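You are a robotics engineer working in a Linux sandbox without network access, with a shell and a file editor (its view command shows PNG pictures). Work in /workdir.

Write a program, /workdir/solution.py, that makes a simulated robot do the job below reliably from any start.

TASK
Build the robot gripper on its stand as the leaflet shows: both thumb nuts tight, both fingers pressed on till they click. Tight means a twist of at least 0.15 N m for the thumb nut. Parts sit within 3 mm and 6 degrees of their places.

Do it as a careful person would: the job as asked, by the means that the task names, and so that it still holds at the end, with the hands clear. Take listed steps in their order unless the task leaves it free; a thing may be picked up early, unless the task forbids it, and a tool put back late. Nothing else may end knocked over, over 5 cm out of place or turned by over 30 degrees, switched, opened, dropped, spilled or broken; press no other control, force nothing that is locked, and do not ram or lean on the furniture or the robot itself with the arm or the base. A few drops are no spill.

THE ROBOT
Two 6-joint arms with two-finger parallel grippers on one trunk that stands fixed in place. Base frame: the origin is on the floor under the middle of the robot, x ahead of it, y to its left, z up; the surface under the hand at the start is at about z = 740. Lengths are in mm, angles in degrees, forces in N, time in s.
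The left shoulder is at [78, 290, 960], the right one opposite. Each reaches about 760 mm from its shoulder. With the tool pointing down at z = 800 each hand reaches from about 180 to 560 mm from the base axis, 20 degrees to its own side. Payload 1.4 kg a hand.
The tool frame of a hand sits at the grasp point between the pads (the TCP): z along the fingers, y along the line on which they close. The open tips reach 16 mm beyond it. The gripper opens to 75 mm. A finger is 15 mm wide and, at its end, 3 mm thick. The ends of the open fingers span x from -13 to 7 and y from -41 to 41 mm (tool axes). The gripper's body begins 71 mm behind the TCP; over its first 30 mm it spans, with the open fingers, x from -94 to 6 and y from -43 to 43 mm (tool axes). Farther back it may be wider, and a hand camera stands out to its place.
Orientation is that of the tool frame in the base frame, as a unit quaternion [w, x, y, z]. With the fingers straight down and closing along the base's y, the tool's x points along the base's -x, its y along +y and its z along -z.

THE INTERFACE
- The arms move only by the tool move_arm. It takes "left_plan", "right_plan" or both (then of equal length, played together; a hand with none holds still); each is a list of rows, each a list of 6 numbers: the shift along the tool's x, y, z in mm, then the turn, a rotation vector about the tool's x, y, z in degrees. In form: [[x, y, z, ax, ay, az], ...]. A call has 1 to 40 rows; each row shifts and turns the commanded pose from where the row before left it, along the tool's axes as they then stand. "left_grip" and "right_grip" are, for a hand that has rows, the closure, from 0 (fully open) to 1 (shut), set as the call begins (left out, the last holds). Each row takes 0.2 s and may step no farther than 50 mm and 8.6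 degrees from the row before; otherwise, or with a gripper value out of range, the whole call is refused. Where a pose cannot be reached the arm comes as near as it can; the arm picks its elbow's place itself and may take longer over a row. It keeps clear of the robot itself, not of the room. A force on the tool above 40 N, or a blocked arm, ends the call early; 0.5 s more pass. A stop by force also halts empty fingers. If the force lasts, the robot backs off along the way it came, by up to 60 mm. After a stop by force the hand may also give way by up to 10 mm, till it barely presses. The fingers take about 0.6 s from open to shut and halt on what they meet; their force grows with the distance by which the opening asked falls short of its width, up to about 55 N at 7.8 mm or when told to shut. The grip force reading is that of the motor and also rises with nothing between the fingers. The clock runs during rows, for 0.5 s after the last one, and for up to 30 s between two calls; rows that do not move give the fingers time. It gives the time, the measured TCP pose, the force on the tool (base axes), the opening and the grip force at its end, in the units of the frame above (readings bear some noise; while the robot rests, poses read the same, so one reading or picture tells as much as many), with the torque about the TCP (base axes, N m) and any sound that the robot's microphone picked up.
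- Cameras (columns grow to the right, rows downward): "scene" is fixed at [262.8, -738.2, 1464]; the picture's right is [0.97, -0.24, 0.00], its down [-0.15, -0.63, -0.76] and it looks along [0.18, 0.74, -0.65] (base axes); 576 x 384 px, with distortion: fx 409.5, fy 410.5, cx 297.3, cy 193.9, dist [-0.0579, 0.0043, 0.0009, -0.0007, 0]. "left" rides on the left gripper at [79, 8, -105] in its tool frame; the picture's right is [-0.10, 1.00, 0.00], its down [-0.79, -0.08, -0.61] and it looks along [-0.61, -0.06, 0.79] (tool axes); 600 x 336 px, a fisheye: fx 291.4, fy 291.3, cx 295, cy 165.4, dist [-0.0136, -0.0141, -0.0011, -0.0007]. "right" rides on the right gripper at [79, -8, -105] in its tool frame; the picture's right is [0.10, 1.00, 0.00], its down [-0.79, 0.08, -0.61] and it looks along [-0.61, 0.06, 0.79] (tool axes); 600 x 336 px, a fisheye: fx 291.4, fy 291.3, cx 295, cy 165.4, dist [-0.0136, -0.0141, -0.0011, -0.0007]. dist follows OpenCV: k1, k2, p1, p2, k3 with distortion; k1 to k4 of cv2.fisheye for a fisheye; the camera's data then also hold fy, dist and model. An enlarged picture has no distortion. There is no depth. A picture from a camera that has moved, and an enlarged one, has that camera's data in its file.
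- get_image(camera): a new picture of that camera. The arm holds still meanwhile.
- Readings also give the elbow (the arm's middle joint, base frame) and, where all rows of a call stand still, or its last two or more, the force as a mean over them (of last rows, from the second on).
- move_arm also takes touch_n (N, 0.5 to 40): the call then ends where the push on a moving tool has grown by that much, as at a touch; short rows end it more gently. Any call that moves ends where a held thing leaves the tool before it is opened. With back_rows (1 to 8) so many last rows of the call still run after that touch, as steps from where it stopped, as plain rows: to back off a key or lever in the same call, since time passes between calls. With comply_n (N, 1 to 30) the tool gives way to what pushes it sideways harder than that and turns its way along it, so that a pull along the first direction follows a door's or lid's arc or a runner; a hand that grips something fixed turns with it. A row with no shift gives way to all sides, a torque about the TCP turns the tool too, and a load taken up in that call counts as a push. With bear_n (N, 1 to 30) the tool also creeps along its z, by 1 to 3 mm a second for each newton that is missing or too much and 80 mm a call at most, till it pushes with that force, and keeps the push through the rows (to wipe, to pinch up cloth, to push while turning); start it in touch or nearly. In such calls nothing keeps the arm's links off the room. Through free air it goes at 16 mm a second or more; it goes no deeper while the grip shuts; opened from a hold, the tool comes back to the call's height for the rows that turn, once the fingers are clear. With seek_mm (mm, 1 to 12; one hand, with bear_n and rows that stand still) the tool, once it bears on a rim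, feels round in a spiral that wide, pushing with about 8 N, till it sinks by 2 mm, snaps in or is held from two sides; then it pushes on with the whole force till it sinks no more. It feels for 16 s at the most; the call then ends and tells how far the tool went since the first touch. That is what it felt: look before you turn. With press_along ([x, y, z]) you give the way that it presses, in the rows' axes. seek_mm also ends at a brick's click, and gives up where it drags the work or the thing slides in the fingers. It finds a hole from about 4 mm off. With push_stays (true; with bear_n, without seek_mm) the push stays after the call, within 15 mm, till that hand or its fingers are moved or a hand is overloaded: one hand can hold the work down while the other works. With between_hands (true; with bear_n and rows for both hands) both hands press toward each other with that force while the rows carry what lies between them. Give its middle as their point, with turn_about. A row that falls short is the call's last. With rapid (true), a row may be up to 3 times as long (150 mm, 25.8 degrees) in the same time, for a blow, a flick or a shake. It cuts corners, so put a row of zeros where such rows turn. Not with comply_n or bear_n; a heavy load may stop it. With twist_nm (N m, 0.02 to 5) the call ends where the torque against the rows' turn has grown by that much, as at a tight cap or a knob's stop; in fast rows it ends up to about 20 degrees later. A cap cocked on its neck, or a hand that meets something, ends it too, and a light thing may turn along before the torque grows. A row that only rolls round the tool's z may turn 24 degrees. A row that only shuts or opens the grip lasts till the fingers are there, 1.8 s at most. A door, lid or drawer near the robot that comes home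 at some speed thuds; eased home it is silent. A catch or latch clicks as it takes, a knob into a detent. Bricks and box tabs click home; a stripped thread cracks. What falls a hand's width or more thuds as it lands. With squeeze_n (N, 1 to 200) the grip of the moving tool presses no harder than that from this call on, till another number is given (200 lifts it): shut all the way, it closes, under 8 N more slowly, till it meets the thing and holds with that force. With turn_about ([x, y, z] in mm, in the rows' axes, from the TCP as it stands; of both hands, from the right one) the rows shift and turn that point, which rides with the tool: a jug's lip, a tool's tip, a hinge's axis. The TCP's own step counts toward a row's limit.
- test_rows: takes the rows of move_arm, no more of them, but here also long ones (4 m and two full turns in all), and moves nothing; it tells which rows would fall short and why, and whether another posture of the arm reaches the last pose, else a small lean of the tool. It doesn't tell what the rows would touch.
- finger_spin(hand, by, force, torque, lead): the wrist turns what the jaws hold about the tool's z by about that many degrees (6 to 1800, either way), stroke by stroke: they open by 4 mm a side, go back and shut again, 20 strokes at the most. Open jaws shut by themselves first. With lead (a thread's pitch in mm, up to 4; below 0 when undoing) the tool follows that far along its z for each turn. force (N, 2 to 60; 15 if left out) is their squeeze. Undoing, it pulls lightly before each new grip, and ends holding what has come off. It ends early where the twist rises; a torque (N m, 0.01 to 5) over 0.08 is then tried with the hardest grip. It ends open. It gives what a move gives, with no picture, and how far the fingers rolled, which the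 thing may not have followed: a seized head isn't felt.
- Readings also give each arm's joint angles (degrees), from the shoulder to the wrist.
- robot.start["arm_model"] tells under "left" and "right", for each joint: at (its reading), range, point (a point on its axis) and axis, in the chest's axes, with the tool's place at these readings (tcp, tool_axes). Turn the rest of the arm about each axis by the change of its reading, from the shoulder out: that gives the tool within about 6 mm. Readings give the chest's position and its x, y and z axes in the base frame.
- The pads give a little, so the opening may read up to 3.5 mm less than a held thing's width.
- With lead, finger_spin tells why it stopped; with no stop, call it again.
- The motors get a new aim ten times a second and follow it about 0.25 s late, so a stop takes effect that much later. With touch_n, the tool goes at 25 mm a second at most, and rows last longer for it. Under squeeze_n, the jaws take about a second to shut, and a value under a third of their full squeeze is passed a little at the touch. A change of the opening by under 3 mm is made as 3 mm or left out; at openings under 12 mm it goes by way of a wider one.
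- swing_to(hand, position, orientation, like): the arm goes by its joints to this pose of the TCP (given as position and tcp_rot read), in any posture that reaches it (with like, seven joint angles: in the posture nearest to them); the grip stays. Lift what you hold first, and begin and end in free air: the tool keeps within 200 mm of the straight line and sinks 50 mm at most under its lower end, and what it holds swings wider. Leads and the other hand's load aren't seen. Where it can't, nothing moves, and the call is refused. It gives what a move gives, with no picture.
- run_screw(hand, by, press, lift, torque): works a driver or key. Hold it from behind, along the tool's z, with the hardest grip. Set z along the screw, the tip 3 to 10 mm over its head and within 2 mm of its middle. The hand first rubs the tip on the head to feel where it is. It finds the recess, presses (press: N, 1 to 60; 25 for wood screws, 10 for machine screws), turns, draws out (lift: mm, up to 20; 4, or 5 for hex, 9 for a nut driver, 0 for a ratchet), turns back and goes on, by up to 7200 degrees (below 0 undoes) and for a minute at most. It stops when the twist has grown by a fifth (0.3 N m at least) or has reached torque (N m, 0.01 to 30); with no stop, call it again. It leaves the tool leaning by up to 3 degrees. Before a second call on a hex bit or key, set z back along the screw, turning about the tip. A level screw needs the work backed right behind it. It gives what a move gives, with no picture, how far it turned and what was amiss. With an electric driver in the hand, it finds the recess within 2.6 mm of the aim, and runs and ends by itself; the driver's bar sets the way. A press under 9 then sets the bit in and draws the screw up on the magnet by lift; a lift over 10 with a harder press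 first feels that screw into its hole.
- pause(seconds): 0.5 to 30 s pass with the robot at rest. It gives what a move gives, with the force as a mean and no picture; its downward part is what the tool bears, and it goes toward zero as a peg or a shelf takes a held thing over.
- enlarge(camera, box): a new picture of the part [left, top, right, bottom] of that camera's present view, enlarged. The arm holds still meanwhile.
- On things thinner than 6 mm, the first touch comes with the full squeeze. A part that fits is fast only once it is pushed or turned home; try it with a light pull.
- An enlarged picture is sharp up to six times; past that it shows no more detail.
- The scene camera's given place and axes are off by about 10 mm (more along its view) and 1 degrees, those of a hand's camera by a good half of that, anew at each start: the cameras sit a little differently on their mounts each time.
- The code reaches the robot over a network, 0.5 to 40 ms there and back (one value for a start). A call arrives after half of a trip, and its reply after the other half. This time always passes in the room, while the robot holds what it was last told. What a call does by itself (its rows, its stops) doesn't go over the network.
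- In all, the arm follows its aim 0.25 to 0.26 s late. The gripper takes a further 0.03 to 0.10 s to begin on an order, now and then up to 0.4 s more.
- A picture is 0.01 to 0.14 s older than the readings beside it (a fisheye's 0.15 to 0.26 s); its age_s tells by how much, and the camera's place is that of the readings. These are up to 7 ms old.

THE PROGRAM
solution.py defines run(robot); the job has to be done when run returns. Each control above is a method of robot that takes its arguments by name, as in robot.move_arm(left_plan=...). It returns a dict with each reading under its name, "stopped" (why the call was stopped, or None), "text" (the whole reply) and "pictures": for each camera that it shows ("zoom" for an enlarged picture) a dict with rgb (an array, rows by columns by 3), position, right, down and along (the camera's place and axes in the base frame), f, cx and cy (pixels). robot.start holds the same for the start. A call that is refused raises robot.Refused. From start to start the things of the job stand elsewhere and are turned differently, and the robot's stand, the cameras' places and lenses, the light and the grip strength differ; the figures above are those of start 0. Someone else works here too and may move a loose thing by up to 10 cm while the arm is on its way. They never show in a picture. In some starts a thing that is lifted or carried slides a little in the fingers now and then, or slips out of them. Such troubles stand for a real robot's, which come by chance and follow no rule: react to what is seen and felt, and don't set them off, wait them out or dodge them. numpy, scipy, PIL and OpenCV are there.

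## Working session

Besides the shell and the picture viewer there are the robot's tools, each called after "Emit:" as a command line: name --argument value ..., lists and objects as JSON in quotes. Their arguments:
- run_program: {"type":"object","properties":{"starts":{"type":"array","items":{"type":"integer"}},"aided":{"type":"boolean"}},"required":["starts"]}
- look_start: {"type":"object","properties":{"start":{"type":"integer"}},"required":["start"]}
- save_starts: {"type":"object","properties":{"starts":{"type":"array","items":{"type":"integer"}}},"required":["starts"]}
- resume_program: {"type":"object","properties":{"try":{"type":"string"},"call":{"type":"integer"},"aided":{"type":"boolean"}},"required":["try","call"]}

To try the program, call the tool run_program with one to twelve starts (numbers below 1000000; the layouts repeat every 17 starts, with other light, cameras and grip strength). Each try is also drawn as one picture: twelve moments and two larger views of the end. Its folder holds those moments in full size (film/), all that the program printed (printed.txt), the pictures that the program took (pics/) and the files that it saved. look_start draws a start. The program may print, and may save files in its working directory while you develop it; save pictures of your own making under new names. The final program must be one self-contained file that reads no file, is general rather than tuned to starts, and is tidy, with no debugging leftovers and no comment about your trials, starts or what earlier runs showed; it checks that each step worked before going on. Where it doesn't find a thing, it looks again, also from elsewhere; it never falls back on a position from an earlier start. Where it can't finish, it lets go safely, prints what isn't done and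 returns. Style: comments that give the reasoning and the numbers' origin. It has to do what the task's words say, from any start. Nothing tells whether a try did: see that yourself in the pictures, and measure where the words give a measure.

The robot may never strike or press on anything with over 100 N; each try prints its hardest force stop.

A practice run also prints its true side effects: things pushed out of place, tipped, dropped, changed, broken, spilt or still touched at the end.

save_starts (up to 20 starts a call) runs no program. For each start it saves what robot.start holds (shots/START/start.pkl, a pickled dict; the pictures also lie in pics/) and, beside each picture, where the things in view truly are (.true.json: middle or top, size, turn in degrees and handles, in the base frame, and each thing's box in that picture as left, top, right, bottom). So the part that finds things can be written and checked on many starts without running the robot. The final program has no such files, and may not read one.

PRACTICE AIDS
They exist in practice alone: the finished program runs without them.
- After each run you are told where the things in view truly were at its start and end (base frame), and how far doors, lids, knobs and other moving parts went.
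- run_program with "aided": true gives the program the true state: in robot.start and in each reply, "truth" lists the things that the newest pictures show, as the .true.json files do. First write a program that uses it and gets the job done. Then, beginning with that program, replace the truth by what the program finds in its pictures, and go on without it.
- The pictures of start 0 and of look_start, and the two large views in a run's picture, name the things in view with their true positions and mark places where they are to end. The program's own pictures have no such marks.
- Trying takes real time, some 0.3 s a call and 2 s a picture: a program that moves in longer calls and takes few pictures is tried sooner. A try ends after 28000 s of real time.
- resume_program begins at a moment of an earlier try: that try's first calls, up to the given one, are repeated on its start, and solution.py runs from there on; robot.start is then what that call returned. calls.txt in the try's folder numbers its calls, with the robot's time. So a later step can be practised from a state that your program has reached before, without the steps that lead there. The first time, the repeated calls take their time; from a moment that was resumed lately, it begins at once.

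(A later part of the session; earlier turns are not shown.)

```bash
cd /workdir && cat src/c_chain.py src/d_shapes.py
```

```text
from b_fit import *
from copy import copy


# ----------------------------------------------------------------------------------------------
# The arm's kinematics. Joint angles are six numbers in degrees; arrays of them are taken as well.
# ----------------------------------------------------------------------------------------------

JOINTS = [0, 1, 3, 4, 5, 6]  # of the seven angles in a reading, the third belongs to no joint


def spin(axis, degrees):
    """Rotation matrices about the x, y or z axis (0, 1, 2) for an array of angles."""
    a = np.radians(degrees)
    out = np.zeros(np.shape(a) + (3, 3))
    i, j = (axis + 1) % 3, (axis + 2) % 3
    out[..., axis, axis] = 1
    out[..., i, i] = out[..., j, j] = np.cos(a)
    out[..., j, i] = np.sin(a)
    out[..., i, j] = -out[..., j, i]
    return out


def poses(rotations, places):
    out = np.zeros(np.broadcast_shapes(rotations.shape[:-2], np.shape(places)[:-1]) + (4, 4))
    out[..., :3, :3], out[..., :3, 3], out[..., 3, 3] = rotations, places, 1
    return out


class Chain:
    """An upright swivel, three parallel hinges, and two wrist axes that meet in a point. The
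    lengths are taken from the robot's own arm model."""

    def __init__(self, model, chest):
        point, axis = np.array(model["point"], float)[JOINTS] + chest, np.array(model["axis"], float)[JOINTS]
        at = np.array(model["at"], float)[JOINTS]
        self.limits = np.array(model["range"], float)[JOINTS]
        self.sign = np.sign(axis[0, 2])  # the left arm mirrors the right one
        self.foot = np.r_[point[0, :2], point[1, 2]]
        self.shoulder = norm(point[1] - self.foot)
        self.upper, self.fore = norm(point[2] - point[1]), norm(point[3] - point[2])
        self.crank = at[1] + at[2] - np.degrees(np.arccos((point[3, 2] - point[2, 2]) / self.fore))
        wrist = point[4] + axis[4] * (axis[4] @ (point[5] - point[4]))
        self.neck = norm(wrist - point[3])
        self.hand = np.array(model["tool_axes"], float) @ (np.array(model["tcp"]) + chest - wrist)
        self.tilt = np.eye(3)

    def moved(self, T):
        chain = copy(self)
        chain.foot, chain.tilt = apply(T, self.foot), T[:3, :3] @ self.tilt
        return chain

    def as_built(self, offset, tilt):
        """The same arm with its foot shifted and tilted, and with the lengths that pictures bear out."""
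        chain = self.moved(about(self.foot, np.r_[offset, tilt, 0]))
        chain.upper, chain.fore, chain.neck = self.upper - 0.3, self.fore - 0.44, self.neck + 0.14
        chain.hand = self.hand + [-0.6, 0.2, -2.2]
        return chain

    def links(self, q):
        """Places of shoulder, elbow, wrist hinge and wrist point, and the rotations after joints 1, 4, 5, 6."""
        q = np.asarray(q, float)
        swivel = self.tilt @ spin(2, self.sign * q[..., 0])
        pitches = np.cumsum(q[..., 1:4], -1) - [0, self.crank, 0]
        places = [self.foot + self.shoulder * swivel[..., 0]]
        for k, length in enumerate((self.upper, self.fore, self.neck)):
            a = np.radians(pitches[..., k, None])
            places.append(places[-1] + length * (np.sin(a) * swivel[..., 0] + np.cos(a) * swivel[..., 2]))
        pitched = swivel @ spin(1, pitches[..., 2])
        nodded = pitched @ spin(0, self.sign * (q[..., 4] - 90))
        return places, (swivel, pitched, nodded, nodded @ spin(2, self.sign * q[..., 5]))

    def tool(self, q):
        places, turns = self.links(q)
        return poses(turns[3], places[3] + turns[3] @ self.hand)

    def jacobian(self, q, point=None):
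        """Shift (mm) of the TCP or another point and turn (degrees), in base axes, for each degree of each joint."""
        places, turns = self.links(q)
        axes = np.array([self.sign * turns[0][:, 2]] + [turns[0][:, 1]] * 3
                        + [self.sign * turns[1][:, 0], self.sign * turns[2][:, 2]])
        point = places[3] + turns[3] @ self.hand if point is None else point
        arms = point - np.array([self.foot] + places + places[3:])
        return np.vstack([np.radians(np.cross(axes, arms)).T, axes.T])

    def joints(self, T):
        """Joint angles, elbow up, for tool poses; NaN where the arm is too short."""
        R = self.tilt.T @ T[..., :3, :3]
        wrist = (T[..., :3, 3] - self.foot) @ self.tilt - R @ self.hand
        azimuth = np.degrees(np.arctan2(wrist[..., 1], wrist[..., 0]))
        R = spin(2, -azimuth) @ R
        nod = -np.degrees(np.arcsin(np.clip(R[..., 1, 2], -1, 1)))
        pitch = np.degrees(np.arctan2(R[..., 0, 2], R[..., 2, 2])) % 360
        roll = np.degrees(np.arctan2(R[..., 1, 0], R[..., 1, 1]))
        r = norm(wrist[..., :2]) - self.shoulder - self.neck * np.sin(np.radians(pitch))
        z = wrist[..., 2] - self.neck * np.cos(np.radians(pitch))
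        cos = (r * r + z * z - self.upper ** 2 - self.fore ** 2) / (2 * self.upper * self.fore)
        bend = np.arccos(np.where(np.abs(cos) <= 1, cos, np.nan))
        rise = np.degrees(np.arctan2(r, z) - np.arctan2(self.fore * np.sin(bend), self.upper + self.fore * cos))
        elbow = np.degrees(bend) + self.crank
        return np.stack([self.sign * azimuth, rise, elbow, pitch - rise - elbow,
                         90 + self.sign * nod, self.sign * roll], -1)

    def margin(self, q):
        """Degrees to the nearest joint limit, or to a stretched elbow; far below zero out of reach."""
        low = np.maximum(self.limits[:, 0], [-np.inf, -np.inf, self.crank + 15, -np.inf, -np.inf, -np.inf])
        return np.nan_to_num(np.minimum(q - low, self.limits[:, 1] - q).min(-1), nan=-999.0)
from c_chain import *
from functools import lru_cache


# ----------------------------------------------------------------------------------------------
# The kit. All sizes are in mm and were measured by fitting these shapes to enlarged pictures.
# A part's frame has its origin in the middle of its underside, as it sits in the finished gripper.
# The stand's frame: x to the robot's right, y away from the robot, z up from the table.
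# ----------------------------------------------------------------------------------------------

STUDS = (-61.0, 61.0)

STAND = Model(
    [block(74.8, 44.8, (0, 5.8), "navy"), Rod(0, 0, 25.5, 5.8, 27, "steel"),
     block(71.9, 27.9, (27, 33.9), "steel"), block(68.4, 24.45, (33.9, 36.1), "steel"),
     block(68.4, 24.45, (36.1, 37.6), "steel", taper=1.6),
     Rod(0, 0, 19, 37.6, 47.6, "steel"), Rod(32, 0, 10.85, 37.6, 45.4, "black"),
     block((-36.17, -27.83), 20.4, (37.6, 48.3), "black"),
     block(11.55, (-69.55, -46.45), (30.2, 44.2), "steel"), block(11.55, (-69.55, -25), (26.45, 30.2), "steel")]
    + [Rod(x, y, 4.7, 5.8, 9.1, "steel") for x in (-64, 64) for y in (-35, 35)]
    + [rod for x in STUDS for rod in (Rod(x, 0, 2.91, 37.6, 102.7, "steel"), Rod(x, 0, 2.91, 102.7, 113.9, "bright"),
                                      Rod(x, 0, 2.91, 113.9, 115.3, "bright", top=1.95))],
    [Rod(0, 0, 15.5, 37.6, 47.6), Rod(32, 0, 8.5, 37.6, 45.4), block((-33.55, -30.45), 17.6, (37.6, 48.3)),
     block(7.8, (-65.8, -50.2), (30.2, 44.2))])

# The wooden holder of board and mast, with the board's slot at its origin; the cover's wooden rest.
HOLDER = Model([block((-20.4, 70.5), 26.2, (0, 5), "wood"), block(6.8, 24.3, (5, 17.6), "wood"),
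                block((37.9, 64.1), 13.1, (5, 17.6), "wood")])
REST = Model([block(55, 25, (0, 4), "wood", drawn=False)]
             + [block(x, 25, (4, 18), "wood", drawn=False) for x in ((-55, -45), (45, 55))])

# The leaflet: an A3 card that leans back by 30 degrees over a foot. Its origin is at its lower edge.
EASEL = Hull([(x, y, z) for x in (-210, 210) for y, z in ((0, 0), (0, 3), (148, 260), (185, 0))])


class Kind:
    """A kind of part.

    period: it looks and fits the same after this turn about its z axis (0: it is round).
    grips: (axis on which the jaws close, width, point between their tips, how poor a hold it is).
    rests: the ways it can lie on the table, as rotations.
    key: the tint by which it stands out in a picture; "grey" ones do so only by their edges.
    """

    def __init__(self, name, count, key, model, period, grips, rests, pattern=None):
        self.name, self.count, self.key, self.model, self.period, self.grips = name, count, key, model, period, grips
        self.members = [(self, model, np.eye(4))]  # what is found when this shape is
        self.pattern = pattern or period or 360.0  # the turn after which its picture repeats
        self.turns = np.array([pose(rot_z(a)) for a in np.arange(0, 360, period or 15.0)])
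        self.rests = [pose(R, (0, 0, -(model.skin() @ R.T)[:, 2].min())) for R in rests]


X, Y, Z = np.eye(3)
UP, OVER = np.eye(3), rot_x(180)

MOTOR = Kind("motor", 1, "black", Model(
    [Rod(0, 0, 15, 0, 30.6, "steel"), Rod(0, 0, 15, 30.6, 42.3, "black"), Rod(0, 0, 3, 42.3, 56.8, "steel"),
     Rod(0, 0, 3, 56.8, 58, "steel", top=2)]),
    0, [(Y, 30, (0, 0, 31), 0), (Y, 30, (0, 0, 23), 1)], [UP, rot_y(90)])

CAPACITOR = Kind("capacitor", 1, "blue", Model([Rod(0, 0, 8, 0, 29.6, "blue"), Rod(0, 0, 6.5, 29, 29.7, "bright")]),
                 0, [(Y, 16, (0, 0, 21), 0), (Y, 16, (0, 0, 25), 2)], [UP, rot_y(90), OVER])

BOARD = Kind("driver board", 1, "green", Model([block(1.05, 17, (0, 36), "green"), block(3.95, 9, (15.6, 30.4), "black")]),
             180, [(X, 8, (0, 0, 25), 0), (X, 8, (0, 0, 30), 1), (Y, 34, (0, 0, 27), 1)], [rot_y(90), rot_y(90) @ rot_y(10)])

SHELL = Kind("shell", 1, "grey", Model([block(72, 28, (0, 46), "cream")], [block(69, 25, (-1, 47))]),
             180, [(Y, 56, (0, 0, 34), 0), (Y, 56, (-20, 0, 36), 2), (Y, 56, (20, 0, 36), 2), (Z, 46, (0, 16, 23), 3),
                   (X, 3, (70.5, 0, 36), 4), (X, 3, (-70.5, 0, 36), 4)],
             [UP, rot_x(90)])

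DECK = Kind("deck", 1, "grey", Model(
    [block(72, 28, (0, 6), "slate"), block(72, (24.7, 28), (6, 16.6), "slate"), block(72, (-28, -24.7), (6, 16.6), "slate"),
     block((24, 72), 10.9, (6, 16.6), "slate"), block((-72, -24), 10.9, (6, 16.6), "slate")],
    [Rod(x, 0, 3.55, 0, 16.6) for x in STUDS] + [Rod(0, 0, 4.9, 0, 6)]),
    180, [(Y, 56, (0, 0, 11.5), 0), (Z, 16.6, (0, 22, 8.3), 3), (Z, 16.6, (0, -22, 8.3), 3)],
    [UP, OVER, rot_x(90)])

PINION = Kind("pinion", 1, "brass", Model(
    [Rod(0, 0, 11.1, 0, 9, "brass"), Rod(0, 0, 7, 9, 20, "brass")]
    + [Hull(apply(pose(rot_z(a)), [(r, s * w, z) for r, w in ((10.8, 1.27), (13.75, 0.6)) for s in (-1, 1) for z in (0, 9)]),
            "brass") for a in range(0, 360, 18)], [Rod(0, 0, 3.33, 0, 20)]),
    0, [(Y, 14, (0, 0, 16.5), 0), (Y, 14, (0, 0, 18), 2)], [UP, OVER, rot_y(90), rot_y(110)], pattern=18.0)

RACK = Kind("rack", 2, "grey", Model(
    [block(41, (-6.25, 3.8), (0, 10), "steel"), block((-13.5, 2.5), (-4.5, 3.3), (10, 22), "steel"),
     block((-11.4, 0.4), (-4.5, 3.3), (22, 32.8), "steel"), block((-11.4, 0.4), (-4.5, 3.3), (32.8, 34), "steel", taper=1.2)]
    + [Hull([(x + s * w, y, z) for y, w in ((3.5, 1.5), (6.4, 0.5)) for s in (-1, 1) for z in (0, 10)], "steel")
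       for x in -35 + 3.92 * np.arange(20)]),
    360, [(Y, 8, (-5.5, -0.6, 21), 0), (X, 16, (-5.5, -0.6, 20.5), 0.5), (Y, 8, (-5.5, -0.6, 28), 1), (Z, 10, (12, -1, 5), 3)],
    [UP, rot_x(90), rot_x(-95)])

COVER = Kind("cover", 1, "grey", Model(
    [block(72, 28, (0, 5.8), "steel")],
    [Rod(x, 0, 3.6, 0, 5.8) for x in STUDS] + [Rod(0, 0, 8.4, 0, 5.8), block((1, 51), (13.2, 23.6), (0, 5.8)),
                                               block((-51, -1), (-23.6, -13.2), (0, 5.8))]),
    180, [(Y, 56, (0, 0, 4), 0), (Z, 5.8, (-14, 20, 2.9), 3), (Z, 5.8, (14, -20, 2.9), 3)],
    [UP, OVER])

NUT = Kind("thumb nut", 2, "brass", Model([Rod(0, 0, 7, 0, 7, "brass"), Rod(0, 0, 10.9, 7, 18, "brass")], [Rod(0, 0, 3.28, 0, 18)]),
           0, [(Y, 22, (0, 0, 12), 0)], [UP, OVER, rot_y(90), rot_y(60)])

FINGER = Kind("finger", 2, "orange", Model(
    [block(8.9, 18, (0, 18), "orange"), block(4.55, (0.55, 16.6), (18, 66), "orange")],
    [block(6.3, (-14.5, -5.8), (0, 13))]),
    360, [(Y, 16, (0, 8.6, 34), 0), (Y, 16, (0, 8.6, 50), 1), (Y, 36, (0, 0, 11), 1), (X, 9, (0, 8.6, 50), 1),
          (X, 9, (0, 8.6, 32), 1), (X, 18, (0, 0, 11), 0), (Z, 66, (0, 8.6, 33), 3)],
    [rot_y(95.5), rot_y(-95.5), UP, rot_x(-91.5), rot_x(111)])

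PAD = Kind("finger pad", 2, "black", Model([block(8, 11.5, (0, 26), "black")], [block(4.9, 8.4, (0, 20))]),
           180, [(X, 16, (0, 0, 16), 0), (Y, 23, (0, 0, 16), 0), (X, 16, (0, 0, 13), 1), (Y, 23, (0, 0, 13), 1)],
           [UP, OVER, rot_y(90), rot_x(90)])

MAST = Kind("mast", 1, "grey", Model([block(7, 7, (0, 60), "steel")]),
            90, [(Y, 14, (0, 0, 48), 0), (Y, 14, (0, 0, 54), 1), (Y, 14, (0, 0, 36), 1)], [UP, rot_y(90)])

CAMERA = Kind("camera", 1, "black", Model(
    [block(21, 12, (0, 23), "black")] + [Rod(x, 0, 6.5, 23, 24, "bright") for x in (-12, 12)],
    [block(7.5, 7.5, (0, 14))]),
    180, [(Y, 24, (0, 0, 14), 0), (X, 42, (0, 0, 14), 0), (Y, 24, (0, 0, 11.5), 1), (X, 42, (0, 0, 11.5), 1)],
    [UP, OVER, rot_x(90), rot_y(90)])

KINDS = [MOTOR, CAPACITOR, BOARD, SHELL, DECK, PINION, RACK, COVER, NUT, FINGER, PAD, MAST, CAMERA]

# Board, mast and cover are laid out on wooden fixtures, and are looked for together with these.
HELD_UP = [(BOARD, BOARD.model, shift(0, 0, 5.7)), (MAST, MAST.model, shift(51, 0, 5.7))]
FULL_HOLDER = Kind("holder", 0, "wood", Model(HOLDER.pieces + [
    Hull(apply(T, piece.corners), piece.tint) for _, model, T in HELD_UP for piece in model.pieces]), 360, [], [UP])
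FULL_HOLDER.members = HELD_UP + [(None, HOLDER, np.eye(4))]
FULL_REST = Kind("rest", 0, "grey", COVER.model, 180, [], [])
FULL_REST.rests, FULL_REST.members = [shift(0, 0, 18)], [(COVER, COVER.model, np.eye(4)), (None, REST, shift(0, 0, -18))]

HOLDER_SET, REST_SET = {HOLDER, BOARD.model, MAST.model}, {REST, COVER.model}

# How the kit is laid out: the fingers lie on a side and all else stands upright.
LAID_OUT = [(kind, kind.rests[:2 if kind is FINGER else 1]) for kind in KINDS + [FULL_HOLDER, FULL_REST]
            if kind not in (BOARD, MAST, COVER)]
ANY_WAY = ([(kind, kind.rests) for kind in KINDS + [FULL_HOLDER, FULL_REST]]
           + [(BOARD, [shift(0, 0, 5.7)]), (MAST, [shift(0, 0, 5.7)])])


# ----------------------------------------------------------------------------------------------
# The robot's hand, in the tool frame, measured in the same way from the other hand's camera.
# ----------------------------------------------------------------------------------------------

OPEN = 75.0
PINCH = np.array([0.5, 0.0, 9.0])  # the middle of the jaws' last 14 mm, where they hold a small part

# Sections through a jaw: z, the x of its slanted back edge, its inner face at front and back, its
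# outer face. The last three count from the tips' inner faces.
JAW_SECTIONS = [(16, -5.45, 0, -0.3, 2.8), (-10.7, -30, 1.88, 0.94, 7.5), (-47, -60.9, 4.43, 2.69, 22.8),
                (-53, -94, 4.8, 2.5, 23), (-60, -94, 4.8, 2.5, 23)]


def jaw_pieces(width, sides=(-1, 1)):
    rings = [[(6.5, front, z), (back, rear, z), (6.5, outer, z), (back, outer, z)]
             for z, back, front, rear, outer in JAW_SECTIONS]
    return [Hull([(x, s * (width / 2 + y), z) for x, y, z in a + b], "jaw", drawn=k < 2)
            for s in sides for k, (a, b) in enumerate(zip(rings, rings[1:]))]


ONE_JAW = Model(jaw_pieces(0, sides=(1,)))
PALM = Model([block((-88, 2), 45, (-76, -54), drawn=False), block((-90, -15), 29, (-200, -76), drawn=False)])
CAMERA_BOOM = Model([block((70, 104), 25, (-131, -96)), block((-15, 70), 12, (-118, -102))])


@lru_cache(maxsize=64)
def hand_model(width):
    """The hand as a picture shows it, at an opening in mm."""
    return Model(jaw_pieces(width) + PALM.pieces)
```

```bash
cd /workdir && cat src/e_arm.py src/f_space.py
```

```text
from d_shapes import *


# ----------------------------------------------------------------------------------------------
# One arm: its readings, its errors, and moves that allow for the friction in its joints.
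# ----------------------------------------------------------------------------------------------

# A joint follows only once its aim leads it by a dead band. Degrees, from slow moves both ways all
# over the workspace: a fixed part, and a part for each 300 mm of the hand's lever about the joint.
BAND = np.array([0.37, 0.05, 0.30, 0.60, 0.70, 0.58])
BAND_PER_LOAD = np.array([0.0, 0.92, 0.50, 0.90, 0.30, 0.0])
STIFFNESS = np.radians([80.0, 80.0, 80.0, 10.0, 10.0, 10.0]) * 1000  # N mm for each degree of lead

# What sets the true pose apart from the read one, with usual values and their spread: the joints'
# zeros (6), their sag under the hand's weight (6), their play (6), the camera's seat on the hand (6),
# and the shift (3) and tilt (2) of the arm's foot.
USUAL_ERRORS = np.r_[0, 0, -0.5, 0, 0, 0, 0, 0.42, 0.49, 1.13, 1.84, 0, -0.19, -0.05, -0.02, -0.05, -0.12, -0.12,
                     np.zeros(6), 2.77, -0.43, -2.37, 0, -0.86]
ERROR_SPREAD = np.r_[0.45, 0.2, 0.25, 2.7, 1.5, 2.2, 0.01, 0.1, 0.15, 0.2, 0.4, 0.01, np.full(6, 0.03),
                     4, 4, 9, 0.45, 0.45, 0.45, 1.3, 1.3, 1.3, 0.22, 0.22]


class Halt(Exception):
    """A step can't go on as planned."""


class Arm:
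    def __init__(self, robot, side):
        self.robot, self.side = robot, side
        self.told = Chain(robot.start["arm_model"][side], np.array(robot.start["chest position"], float))
        # The readings are best for a hand that hangs 330 mm before its shoulder, whatever the zeros are.
        hanging = pose(rot_y(180), self.told.foot * [1, 1, 0] + [330, 0, 900])
        self.drift = self.told.jacobian(self.told.joints(hanging))[:3]
        self.errors = USUAL_ERRORS.copy()
        self.forget_fix()
        self.lens = robot.start["pictures"][side]
        self.trim = np.zeros((2, 6))  # what the dead bands lately came to beyond BAND, backward and forward
        self.opening = OPEN  # as ordered
        self.greys = []  # the middling colour of each wide picture, which is the table's
        self.held, self.span = None, 0.0  # (thing, its pose in the tool frame), and its width there
        self.lost_aim = True  # the commanded pose is known only roughly until the next swing_to
        self.take(robot.start)
        self.aim = self.read.copy()
        self.told_mount = inv(self.told.tool(self.read)) @ camera_pose(self.lens)

    def take(self, reply):
        """Merge the joint readings (rounded to 0.1 degrees) with the pose reading (0.3 mm, 0.06 degrees)."""
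        q = np.array(reply[self.side + "_joint angles"], float)[JOINTS]
        told = pose(Rotation.from_quat(np.roll(reply[self.side + "_tcp_rot"], -1)).as_matrix(),
                    reply[self.side + "_position"])
        T, weight = self.told.tool(q), np.repeat([0.03 / 0.3, 0.03 / 0.06], 3)
        J = self.told.jacobian(q) * weight[:, None]
        miss = np.r_[told[:3, 3] - T[:3, 3], turn_of(told[:3, :3] @ T[:3, :3].T)] * weight
        self.read = q + np.linalg.solve(J.T @ J + np.eye(6), J.T @ miss)
        self.width = float(reply[self.side + "_width"])
        self.force = np.array(reply[self.side + "_contact_force"], float)
        self.reply = reply

    # The true pose ---------------------------------------------------------------------------

    def true_chain(self, errors):
        return self.told.as_built(errors[24:27] - self.drift @ errors[:6], errors[27:])

    def forget_fix(self):
        """Close pictures correct the chain for one place and posture; go back to the one for all places."""
        self.chain, self.fixed = self.true_chain(self.errors), False

    def loads(self, q):
        """The lever of the hand's weight about each joint, in units of 300 mm."""
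        places, turns = self.told.links(q)
        weight = places[3] + 55 * turns[3][..., 2]
        levers = [np.sum((weight - p) * turns[0][..., 0], -1) for p in places[:3]]
        nod = -self.chain.sign * np.cross(turns[1][..., 0], weight - places[3])[..., 2]
        return np.stack([0 * nod] + levers + [nod, 0 * nod], -1) / 300

    def band(self, q):
        return BAND + BAND_PER_LOAD * np.abs(self.loads(q))

    def slack(self):
        """Where each joint stands in its play, from -1 to 1."""
        return np.clip((self.aim - self.read) / self.band(self.read), -1, 1)

    def bias(self, q, slack, errors=None):
        errors = self.errors if errors is None else errors
        return errors[:6] + errors[6:12] * self.loads(q) + errors[12:18] * slack

    def joints(self):
        return self.read + self.bias(self.read, self.slack())

    def tool(self):
        return self.chain.tool(self.joints())

    def mount(self, errors=None):
        return self.told_mount @ delta((self.errors if errors is None else errors)[18:24])

    def camera(self):
        return self.tool() @ self.mount()

    def margin(self, q):
        """Degrees from true joint angles to the limits, which hold for the read ones."""
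        return self.chain.margin(q - self.errors[:6])

    # Moves -----------------------------------------------------------------------------------

    def send(self, aims, opening=None, **options):
        """Play commanded joint angles, a row for each; steps that are too long for a row are split.
        Tells whether the call ran to its end."""
        rows, before = [], self.aim
        for aim in aims:
            for count in range(1, 60):
                tools = self.told.tool(np.linspace(before, aim, count + 1))
                steps = np.array([delta_of(inv(a) @ b) for a, b in zip(tools, tools[1:])])
                if norm(steps[:, :3]).max() < 49 and norm(steps[:, 3:]).max() < 8.5:
                    break
            rows += steps.tolist()
            before = aim
        if opening is not None:
            self.opening = float(np.clip(opening, 0, OPEN))
        for first in range(0, len(rows), 40):
            order = {self.side + "_plan": rows[first:first + 40], self.side + "_grip": 1 - self.opening / OPEN}
            self.take(self.robot.move_arm(**order, **options))
            if self.reply["stopped"]:
                self.aim, self.lost_aim = self.read.copy(), True
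                return False
        self.aim = np.array(before, float)
        return True

    def lead(self, path):
        """The aims under which the true joints follow a path: each moving joint is led by its dead
        band, and one that has nothing to do keeps its aim. Also gives each joint's last direction."""
        start = self.joints()
        path = np.vstack([start, path])
        moving = np.ptp(path, axis=0) > 0.025
        aims, way, now = [], np.zeros(6), self.aim - start
        for before, q in zip(path, path[1:]):
            way = np.where(moving & (np.abs(q - before) > 0.004), np.sign(q - before), way)
            band = self.band(q) + np.where(way > 0, self.trim[1], self.trim[0])
            aims.append(np.where(way != 0, q - self.bias(q, way) + way * band, start + now))
        return np.array(aims), way

    def follow(self, path, opening=None, rest=1, free=True, **options):
        """Move along true joint angles, and stand still for rest rows. In free air, what the joints
        fall short by goes into the dead bands for the next move."""
        aims, way = self.lead(path)
        done = self.send(np.vstack([aims, np.tile(aims[-1], (rest, 1))]), opening, **options)
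        if done and free and rest:
            short = np.clip((path[-1] - self.joints()) * way, -0.5, 0.5)
            self.trim = np.clip(self.trim + 0.35 * short * [way < 0, way > 0], -0.5, 0.5)
        return done

    def paced(self, corners, step=42.0):
        """A joint path through corners, at step mm a row, easing off toward its end."""
        corners = np.vstack([self.joints(), corners])
        fine = np.vstack([np.linspace(a, b, 12, endpoint=False) for a, b in zip(corners, corners[1:])] + [corners[-1]])
        tools = self.chain.tool(fine)
        turned = np.degrees(norm((tools[1:, :3, :3] - tools[:-1, :3, :3]).reshape(-1, 9)) / np.sqrt(2))
        along = np.r_[0, np.cumsum(np.maximum(norm(np.diff(tools[:, :3, 3], axis=0)), 5.6 * turned) + 1e-6)]
        marks, pace = [along[-1]], min(step, 3.0)
        while marks[-1] > 1.3 * pace:
            marks.append(marks[-1] - pace)
            pace = min(step, 2.4 * pace)
        return np.array([np.interp(marks[::-1], along, angle) for angle in fine.T]).T

    def straight(self, goal, start=None):
        """Joint angles along the straight line to a tool pose, 6 mm apart at most."""
        start = self.tool() if start is None else start
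        change = turn_of(goal[:3, :3] @ start[:3, :3].T)
        shares = np.linspace(0, 1, int(max(norm(goal[:3, 3] - start[:3, 3]) / 6, norm(change) / 3)) + 2)[1:]
        path = self.chain.joints(poses(np.array([turn(s * change) for s in shares]) @ start[:3, :3],
                                       start[:3, 3] + np.outer(shares, goal[:3, 3] - start[:3, 3])))
        if self.margin(path).min() < 0.5:
            raise Halt("out of the %s arm's reach" % self.side)
        return path

    def glide(self, goal, step=14.0, opening=None, **options):
        return self.follow(self.paced(self.straight(goal), step), opening, **options)

    def nudge(self, point, miss, tolerance):
        """Make up for a small miss (shift of a point, turn) with as few joints as will do. Each joint
        that is used adds an error of its own, and more so if it has to turn back through its dead band."""
        q, slack = self.joints(), self.slack()
        J, miss = self.chain.jacobian(q, point) / tolerance[:, None], miss / tolerance
        best = miss @ miss, None
        for mask in range(1, 64):
            used = (mask >> np.arange(6)) % 2 == 1
            step = np.zeros(6)
            step[used] = np.linalg.solve(J[:, used].T @ J[:, used] + 0.02 * np.eye(used.sum()), J[:, used].T @ miss)
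            doubt = used * np.where(np.sign(step) * slack > 0.7, 0.03, 0.03 + 0.08 * self.band(q))
            cost = np.sum((J @ step - miss) ** 2) + np.sum((J * doubt) ** 2)
            best = min(best, (cost, step), key=lambda b: b[0])
        LOG('   nudge', miss * tolerance, best[1], slack)  # dev
        return best[1] is not None and self.follow([q + 0.8 * best[1], q + best[1]], rest=2)

    def push(self, point, force, rows=4):
        """Lead the joints so far that the hand pushes with a force (N, base axes) at a point."""
        torque = np.degrees(self.chain.jacobian(self.joints(), point)[:3].T @ force)
        aim = self.read + torque / STIFFNESS + np.tanh(torque / STIFFNESS / 0.3) * self.band(self.read)
        return self.send(np.vstack([np.linspace(self.aim, aim, rows + 1)[1:], aim, aim]))

    def relax(self, rows=2):
        """Take the lead off all joints, so that the hand bears on nothing."""
        return self.send(np.linspace(self.aim, self.read, rows + 1)[1:])

    def wait(self, rows=1, opening=None, **options):
        return self.send(np.tile(self.aim, (rows, 1)), opening, **options)

    def find_aim(self):
        """Rows are steps from the commanded pose, which a stop leaves unknown. A swing to the very
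        place where the hand is fixes it again. Needs a few centimetres of free air."""
        T = self.told.tool(self.read)
        aim = self.read.copy()
        try:
            self.take(self.robot.swing_to(hand=self.side, position=T[:3, 3].tolist(),
                                          orientation=np.roll(Rotation.from_matrix(T[:3, :3]).as_quat(), 1).tolist(),
                                          like=np.insert(aim, 2, 0).tolist()))
        except self.robot.Refused:
            return
        if not self.reply["stopped"]:
            self.aim, self.lost_aim = aim, False

    # Pictures --------------------------------------------------------------------------------

    def pixel(self, point):
        """Where a point (camera frame) lies in the plain fisheye picture."""
        angle = np.arctan2(norm(point[..., :2]), point[..., 2])
        bent = angle * (1 + sum(k * angle ** (2 * i + 2) for i, k in enumerate(self.lens["dist"])))
        return self.lens["f"] * bent[..., None] * unit(point[..., :2]) + [self.lens["cx"], self.lens["cy"]]

    def picture(self, centre, radius):
        """An enlarged picture of a ball round centre (base frame), with the state of the arm."""
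        seen = apply(inv(self.camera()), centre)
        size = np.array(self.lens["rgb"].shape[1::-1])
        half = np.clip(self.lens["f"] * np.arctan(radius / norm(seen)), 50, size[1] / 2)  # 50: sixfold
        middle = np.clip(self.pixel(seen), half, size - half)
        box = np.r_[middle - half, middle + half].round().astype(int).tolist()
        picture = Picture(self.robot.enlarge(camera=self.side, box=box)["pictures"]["zoom"])
        # The camera's place is the finest reading that there is of the joints.
        self.read = self.told.joints(picture.told @ inv(self.told_mount))
        picture.arm, picture.read, picture.slack = self, self.read.copy(), self.slack()
        picture.pose, picture.hand = self.camera(), (hand_model(round(self.width, 1)), inv(self.mount()))
        if radius >= 100 or not self.greys:
            self.greys.append(np.median(picture.logs[::4, ::4].reshape(-1, 3), 0))
        picture.grey = np.median(self.greys, 0)
        return picture
from e_arm import *


# ----------------------------------------------------------------------------------------------
# The room round the arms: what stands where, how much air a pose leaves, and ways through it.
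# ----------------------------------------------------------------------------------------------

FAR = 40.0  # gaps are not told apart beyond this
CELL = 10.0  # surface points are first tried in bunches of this size
BUNCH = 0.87 * CELL  # how far a point may lie from its bunch's middle


class Thing:
    """Something that stands on the table or in the gripper being built. kind is None for a fixture."""

    def __init__(self, kind, where, model=None, likely=1.0):
        self.kind, self.pose, self.model = kind, where, model or kind.model
        self.likely = likely  # how well the pictures bear it out, from 0 to 1
        self.built = False

    def middle(self):
        return apply(self.pose, self.model.middle)

    def __repr__(self): return '%s@%s/%.2f' % (self.kind.name if self.kind else 'fix', self.middle().round().astype(int).tolist(), self.likely)  # dev


class Bulk:
    """Convex pieces packed into one array, for a quick lower bound of the distance to them."""

    def __init__(self, pieces):
        planes = [(p if isinstance(p, Hull) else Hull(p.corners)).planes for p in pieces]
        most = max(len(p) for p in planes)
        self.planes = np.array([np.resize(p, (most, 4)) for p in planes], np.float32)

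    def depth(self, points):
        return (self.planes[..., :3] @ points.T.astype(np.float32) + self.planes[..., 3:]).max(1).min(0)


JAW_BULK, BODY_BULK = Bulk(ONE_JAW.pieces), Bulk(PALM.pieces + CAMERA_BOOM.pieces)


@lru_cache(maxsize=None)
def bulk_of(model):
    return Bulk(model.pieces)


@lru_cache(maxsize=None)
def bunches(model):
    """The middles of the cells that a model's skin passes through, and each skin point's cell."""
    cells, index = np.unique(np.floor(model.skin() / CELL), axis=0, return_inverse=True)
    return (cells + 0.5) * CELL, index.ravel()


def hand_depth(points, width):
    folded = np.c_[points[:, 0], np.abs(points[:, 1]) - width / 2, points[:, 2]]
    return np.minimum(JAW_BULK.depth(folded), BODY_BULK.depth(points))


def hand_corners(width):
    jaw = ONE_JAW.corners + [0, width / 2, 0]
    return np.vstack([jaw, jaw * [1, -1, 1], PALM.corners, CAMERA_BOOM.corners])


def least_depth(depth, model, T):
    """The least of depth(points) over the skin of a model that stands at T."""
    middles, index = bunches(model)
    rough = depth(apply(T, middles))
    near = rough < min(rough.min() + 2 * BUNCH, FAR + BUNCH)
    return float(depth(apply(T, model.skin()[near[index]])).min()) if near.any() else FAR


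def arm_balls(arm, q):
    """Balls (x, y, z, radius) that cover an arm: nine for its links, then those of the hand."""
    (shoulder, elbow, hinge, wrist), turns = arm.chain.links(q)
    links = [(shoulder + s * (elbow - shoulder), 55) for s in (0.5, 1.0)]
    links += [(elbow + s * (hinge - elbow), 50) for s in (0.25, 0.5, 0.75, 1.0)]
    links += [(wrist, 42), (wrist + 55 * turns[1][:, 0], 42), (wrist - 55 * turns[1][:, 0], 42)]
    hand = np.array([(-44, 0, -115, 45), (-44, 0, -65, 80), (-15, 35, -20, 35), (-15, -35, -20, 35),
                     (0, 0, 0, 45), (35, 0, -110, 25), (86, 0, -113, 28)], float)
    return np.vstack([[np.r_[p, r] for p, r in links], np.c_[apply(arm.chain.tool(q), hand[:, :3]), hand[:, 3]]])


class Room:
    def __init__(self, robot):
        self.robot = robot
        self.arms = [Arm(robot, side) for side in ("left", "right")]
        self.table = 740.0
        self.things = []
        self.walls = [block((-200, 125), 420, (0, 1000))]  # the robot's trunk and shoulder beam
        self.random = np.random.default_rng(1)

    def other(self, arm):
        return self.arms[arm is self.arms[0]]

    def holder(self, thing):
        return next((arm for arm in self.arms if arm.held and arm.held[0] is thing), None)

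    def standing(self, skip=()):
        held = [arm.held[0] for arm in self.arms if arm.held]
        return [t for t in self.things if t not in skip and t not in held]

    def hand_gap(self, T, width, skip=(), floor=True):
        """Air between a hand and the table, the walls and the things."""
        corners = apply(T, hand_corners(width))
        gap = min([FAR] + [wall.depth(corners).min() for wall in self.walls])
        if floor:
            gap = min(gap, corners[:, 2].min() - self.table)
        back = inv(T)
        things = self.standing(skip)
        if things:
            reach = hand_depth(apply(back, [t.middle() for t in things]), width)
            for thing, distance in zip(things, reach):
                if distance - thing.model.radius < gap:
                    gap = min(gap, least_depth(lambda p: hand_depth(p, width), thing.model, back @ thing.pose))
        return gap

    def part_gap(self, model, T, skip=(), floor=True):
        """Air between a part at T and everything else."""
        corners = apply(T, model.corners)
        gap = min([FAR] + [wall.depth(corners).min() for wall in self.walls])
        if floor:
            gap = min(gap, corners[:, 2].min() - self.table)
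        for thing in self.standing(skip):
            if norm(thing.middle() - apply(T, model.middle)) - thing.model.radius - model.radius < gap:
                gap = min(gap, least_depth(bulk_of(model).depth, thing.model, inv(T) @ thing.pose))
        return gap

    def link_gap(self, arm, q):
        """Air round the forearm and the wrist."""
        balls = arm_balls(arm, q)[3:9]
        gap = min([FAR, (balls[:, 2] - balls[:, 3]).min() - self.table]
                  + [(wall.depth(balls[:, :3]) - balls[:, 3]).min() for wall in self.walls[1:]])
        for thing in self.standing():
            if (norm(balls[:, :3] - thing.middle()) - balls[:, 3]).min() - thing.model.radius < gap:
                gap = min(gap, (bulk_of(thing.model).depth(apply(inv(thing.pose), balls[:, :3])) - balls[:, 3]).min())
        return gap

    def arms_gap(self, arm, q, other_q=None):
        """Air between the two arms."""
        other = self.other(arm)
        a, b = arm_balls(arm, q), arm_balls(other, other.joints() if other_q is None else other_q)
        if arm.held:
            thing, grip = arm.held
            a = np.vstack([a, np.r_[apply(arm.chain.tool(q) @ grip, thing.model.middle), thing.model.radius]])
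        if other.held and other_q is None:
            thing, grip = other.held
            b = np.vstack([b, np.r_[apply(other.tool() @ grip, thing.model.middle), thing.model.radius]])
        return float((norm(a[:, None, :3] - b[:, :3]) - a[:, None, 3] - b[:, 3]).min())

    def gap(self, arm, q, alone=False):
        """Air round an arm, as it is now opened and laden, at joint angles q."""
        T = arm.chain.tool(q)
        gap = min(self.hand_gap(T, arm.width if arm.held else max(arm.width, arm.opening)), self.link_gap(arm, q))
        if arm.held:
            gap = min(gap, self.part_gap(arm.held[0].model, T @ arm.held[1]))
        return gap if alone else min(gap, self.arms_gap(arm, q) - 10)

    def route(self, arm, goal, alone=False, air=22.0):
        """Corners of a free way in joint space, or None. It keeps air all round; near an end that
        has less, the air only has to grow with the distance from that end."""
        start = arm.joints()
        ends = [(arm.chain.tool(q), self.gap(arm, q, alone)) for q in (start, goal)]

        def free(a, b):
            shares = np.linspace(0, 1, int(np.abs((b - a) * [10, 10, 8, 5, 4, 2.5]).sum() / 16) + 2)
            for share in shares[np.argsort(np.arange(len(shares)) % 4, kind="stable")]:
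                q = a + share * (b - a)
                place = arm.chain.tool(q)[:3, 3]
                needed = min([air] + [gap - 1.0 + 0.2 * norm(place - T[:3, 3]) for T, gap in ends])
                if self.gap(arm, q, alone) < needed:
                    return False
            return True

        if free(start, goal):
            return [goal]

        def raised(q, by, back):
            """Lifted from the shoulder, which is always in reach, and drawn in by the elbow."""
            q = q + [0, -by - back, 1.3 * back, -0.3 * back, 0, 0]
            return np.clip(q, arm.chain.limits[:, 0] + 6, arm.chain.limits[:, 1] - 6)

        ups = [(0, 0), (4, 0), (8, 0), (14, 0), (10, 10), (22, 0), (16, 16), (30, 10), (20, 30)]
        outs, ins = ([(by + back / 2, raised(q, by, back) if by else q) for by, back in ups] for q in (start, goal))
        outs = [(c, q) for c, q in outs if c == 0 or free(start, q)]
        ins = [(c, q) for c, q in ins if c == 0 or free(q, goal)]
        for _, a, b in sorted(((c + d, a, b) for c, a in outs for d, b in ins if c + d), key=lambda w: w[0]):
            if free(a, b):
                return [a, b, goal]
        return None

    def travel(self, arm, goal, opening=None, rest=1):
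        """Bring an arm to joint angles by a free way; the other arm makes room where it has to."""
        if arm.lost_aim and self.gap(arm, arm.joints()) > 20:
            arm.find_aim()
        corners = self.route(arm, goal) if self.arms_gap(arm, goal) > 25 else None
        if corners is None and not self.other(arm).held and self.park(self.other(arm)):
            corners = self.route(arm, goal)
        corners = corners or self.route(arm, goal, air=12.0)
        if corners is None:
            raise Halt("no free way for the %s arm" % arm.side)
        if not arm.follow(arm.paced(corners), opening, rest):
            raise Halt("the %s arm met something on its way" % arm.side)

    def park(self, arm):
        """Draw an arm back to its own side, high over the table."""
        goal = np.array([-12.0, 0.0, 85.0, 75.0, 90.0, 0.0])
        corners = self.route(arm, goal) or self.route(arm, goal, air=12.0)
        return corners is not None and arm.follow(arm.paced(corners), rest=0)
```

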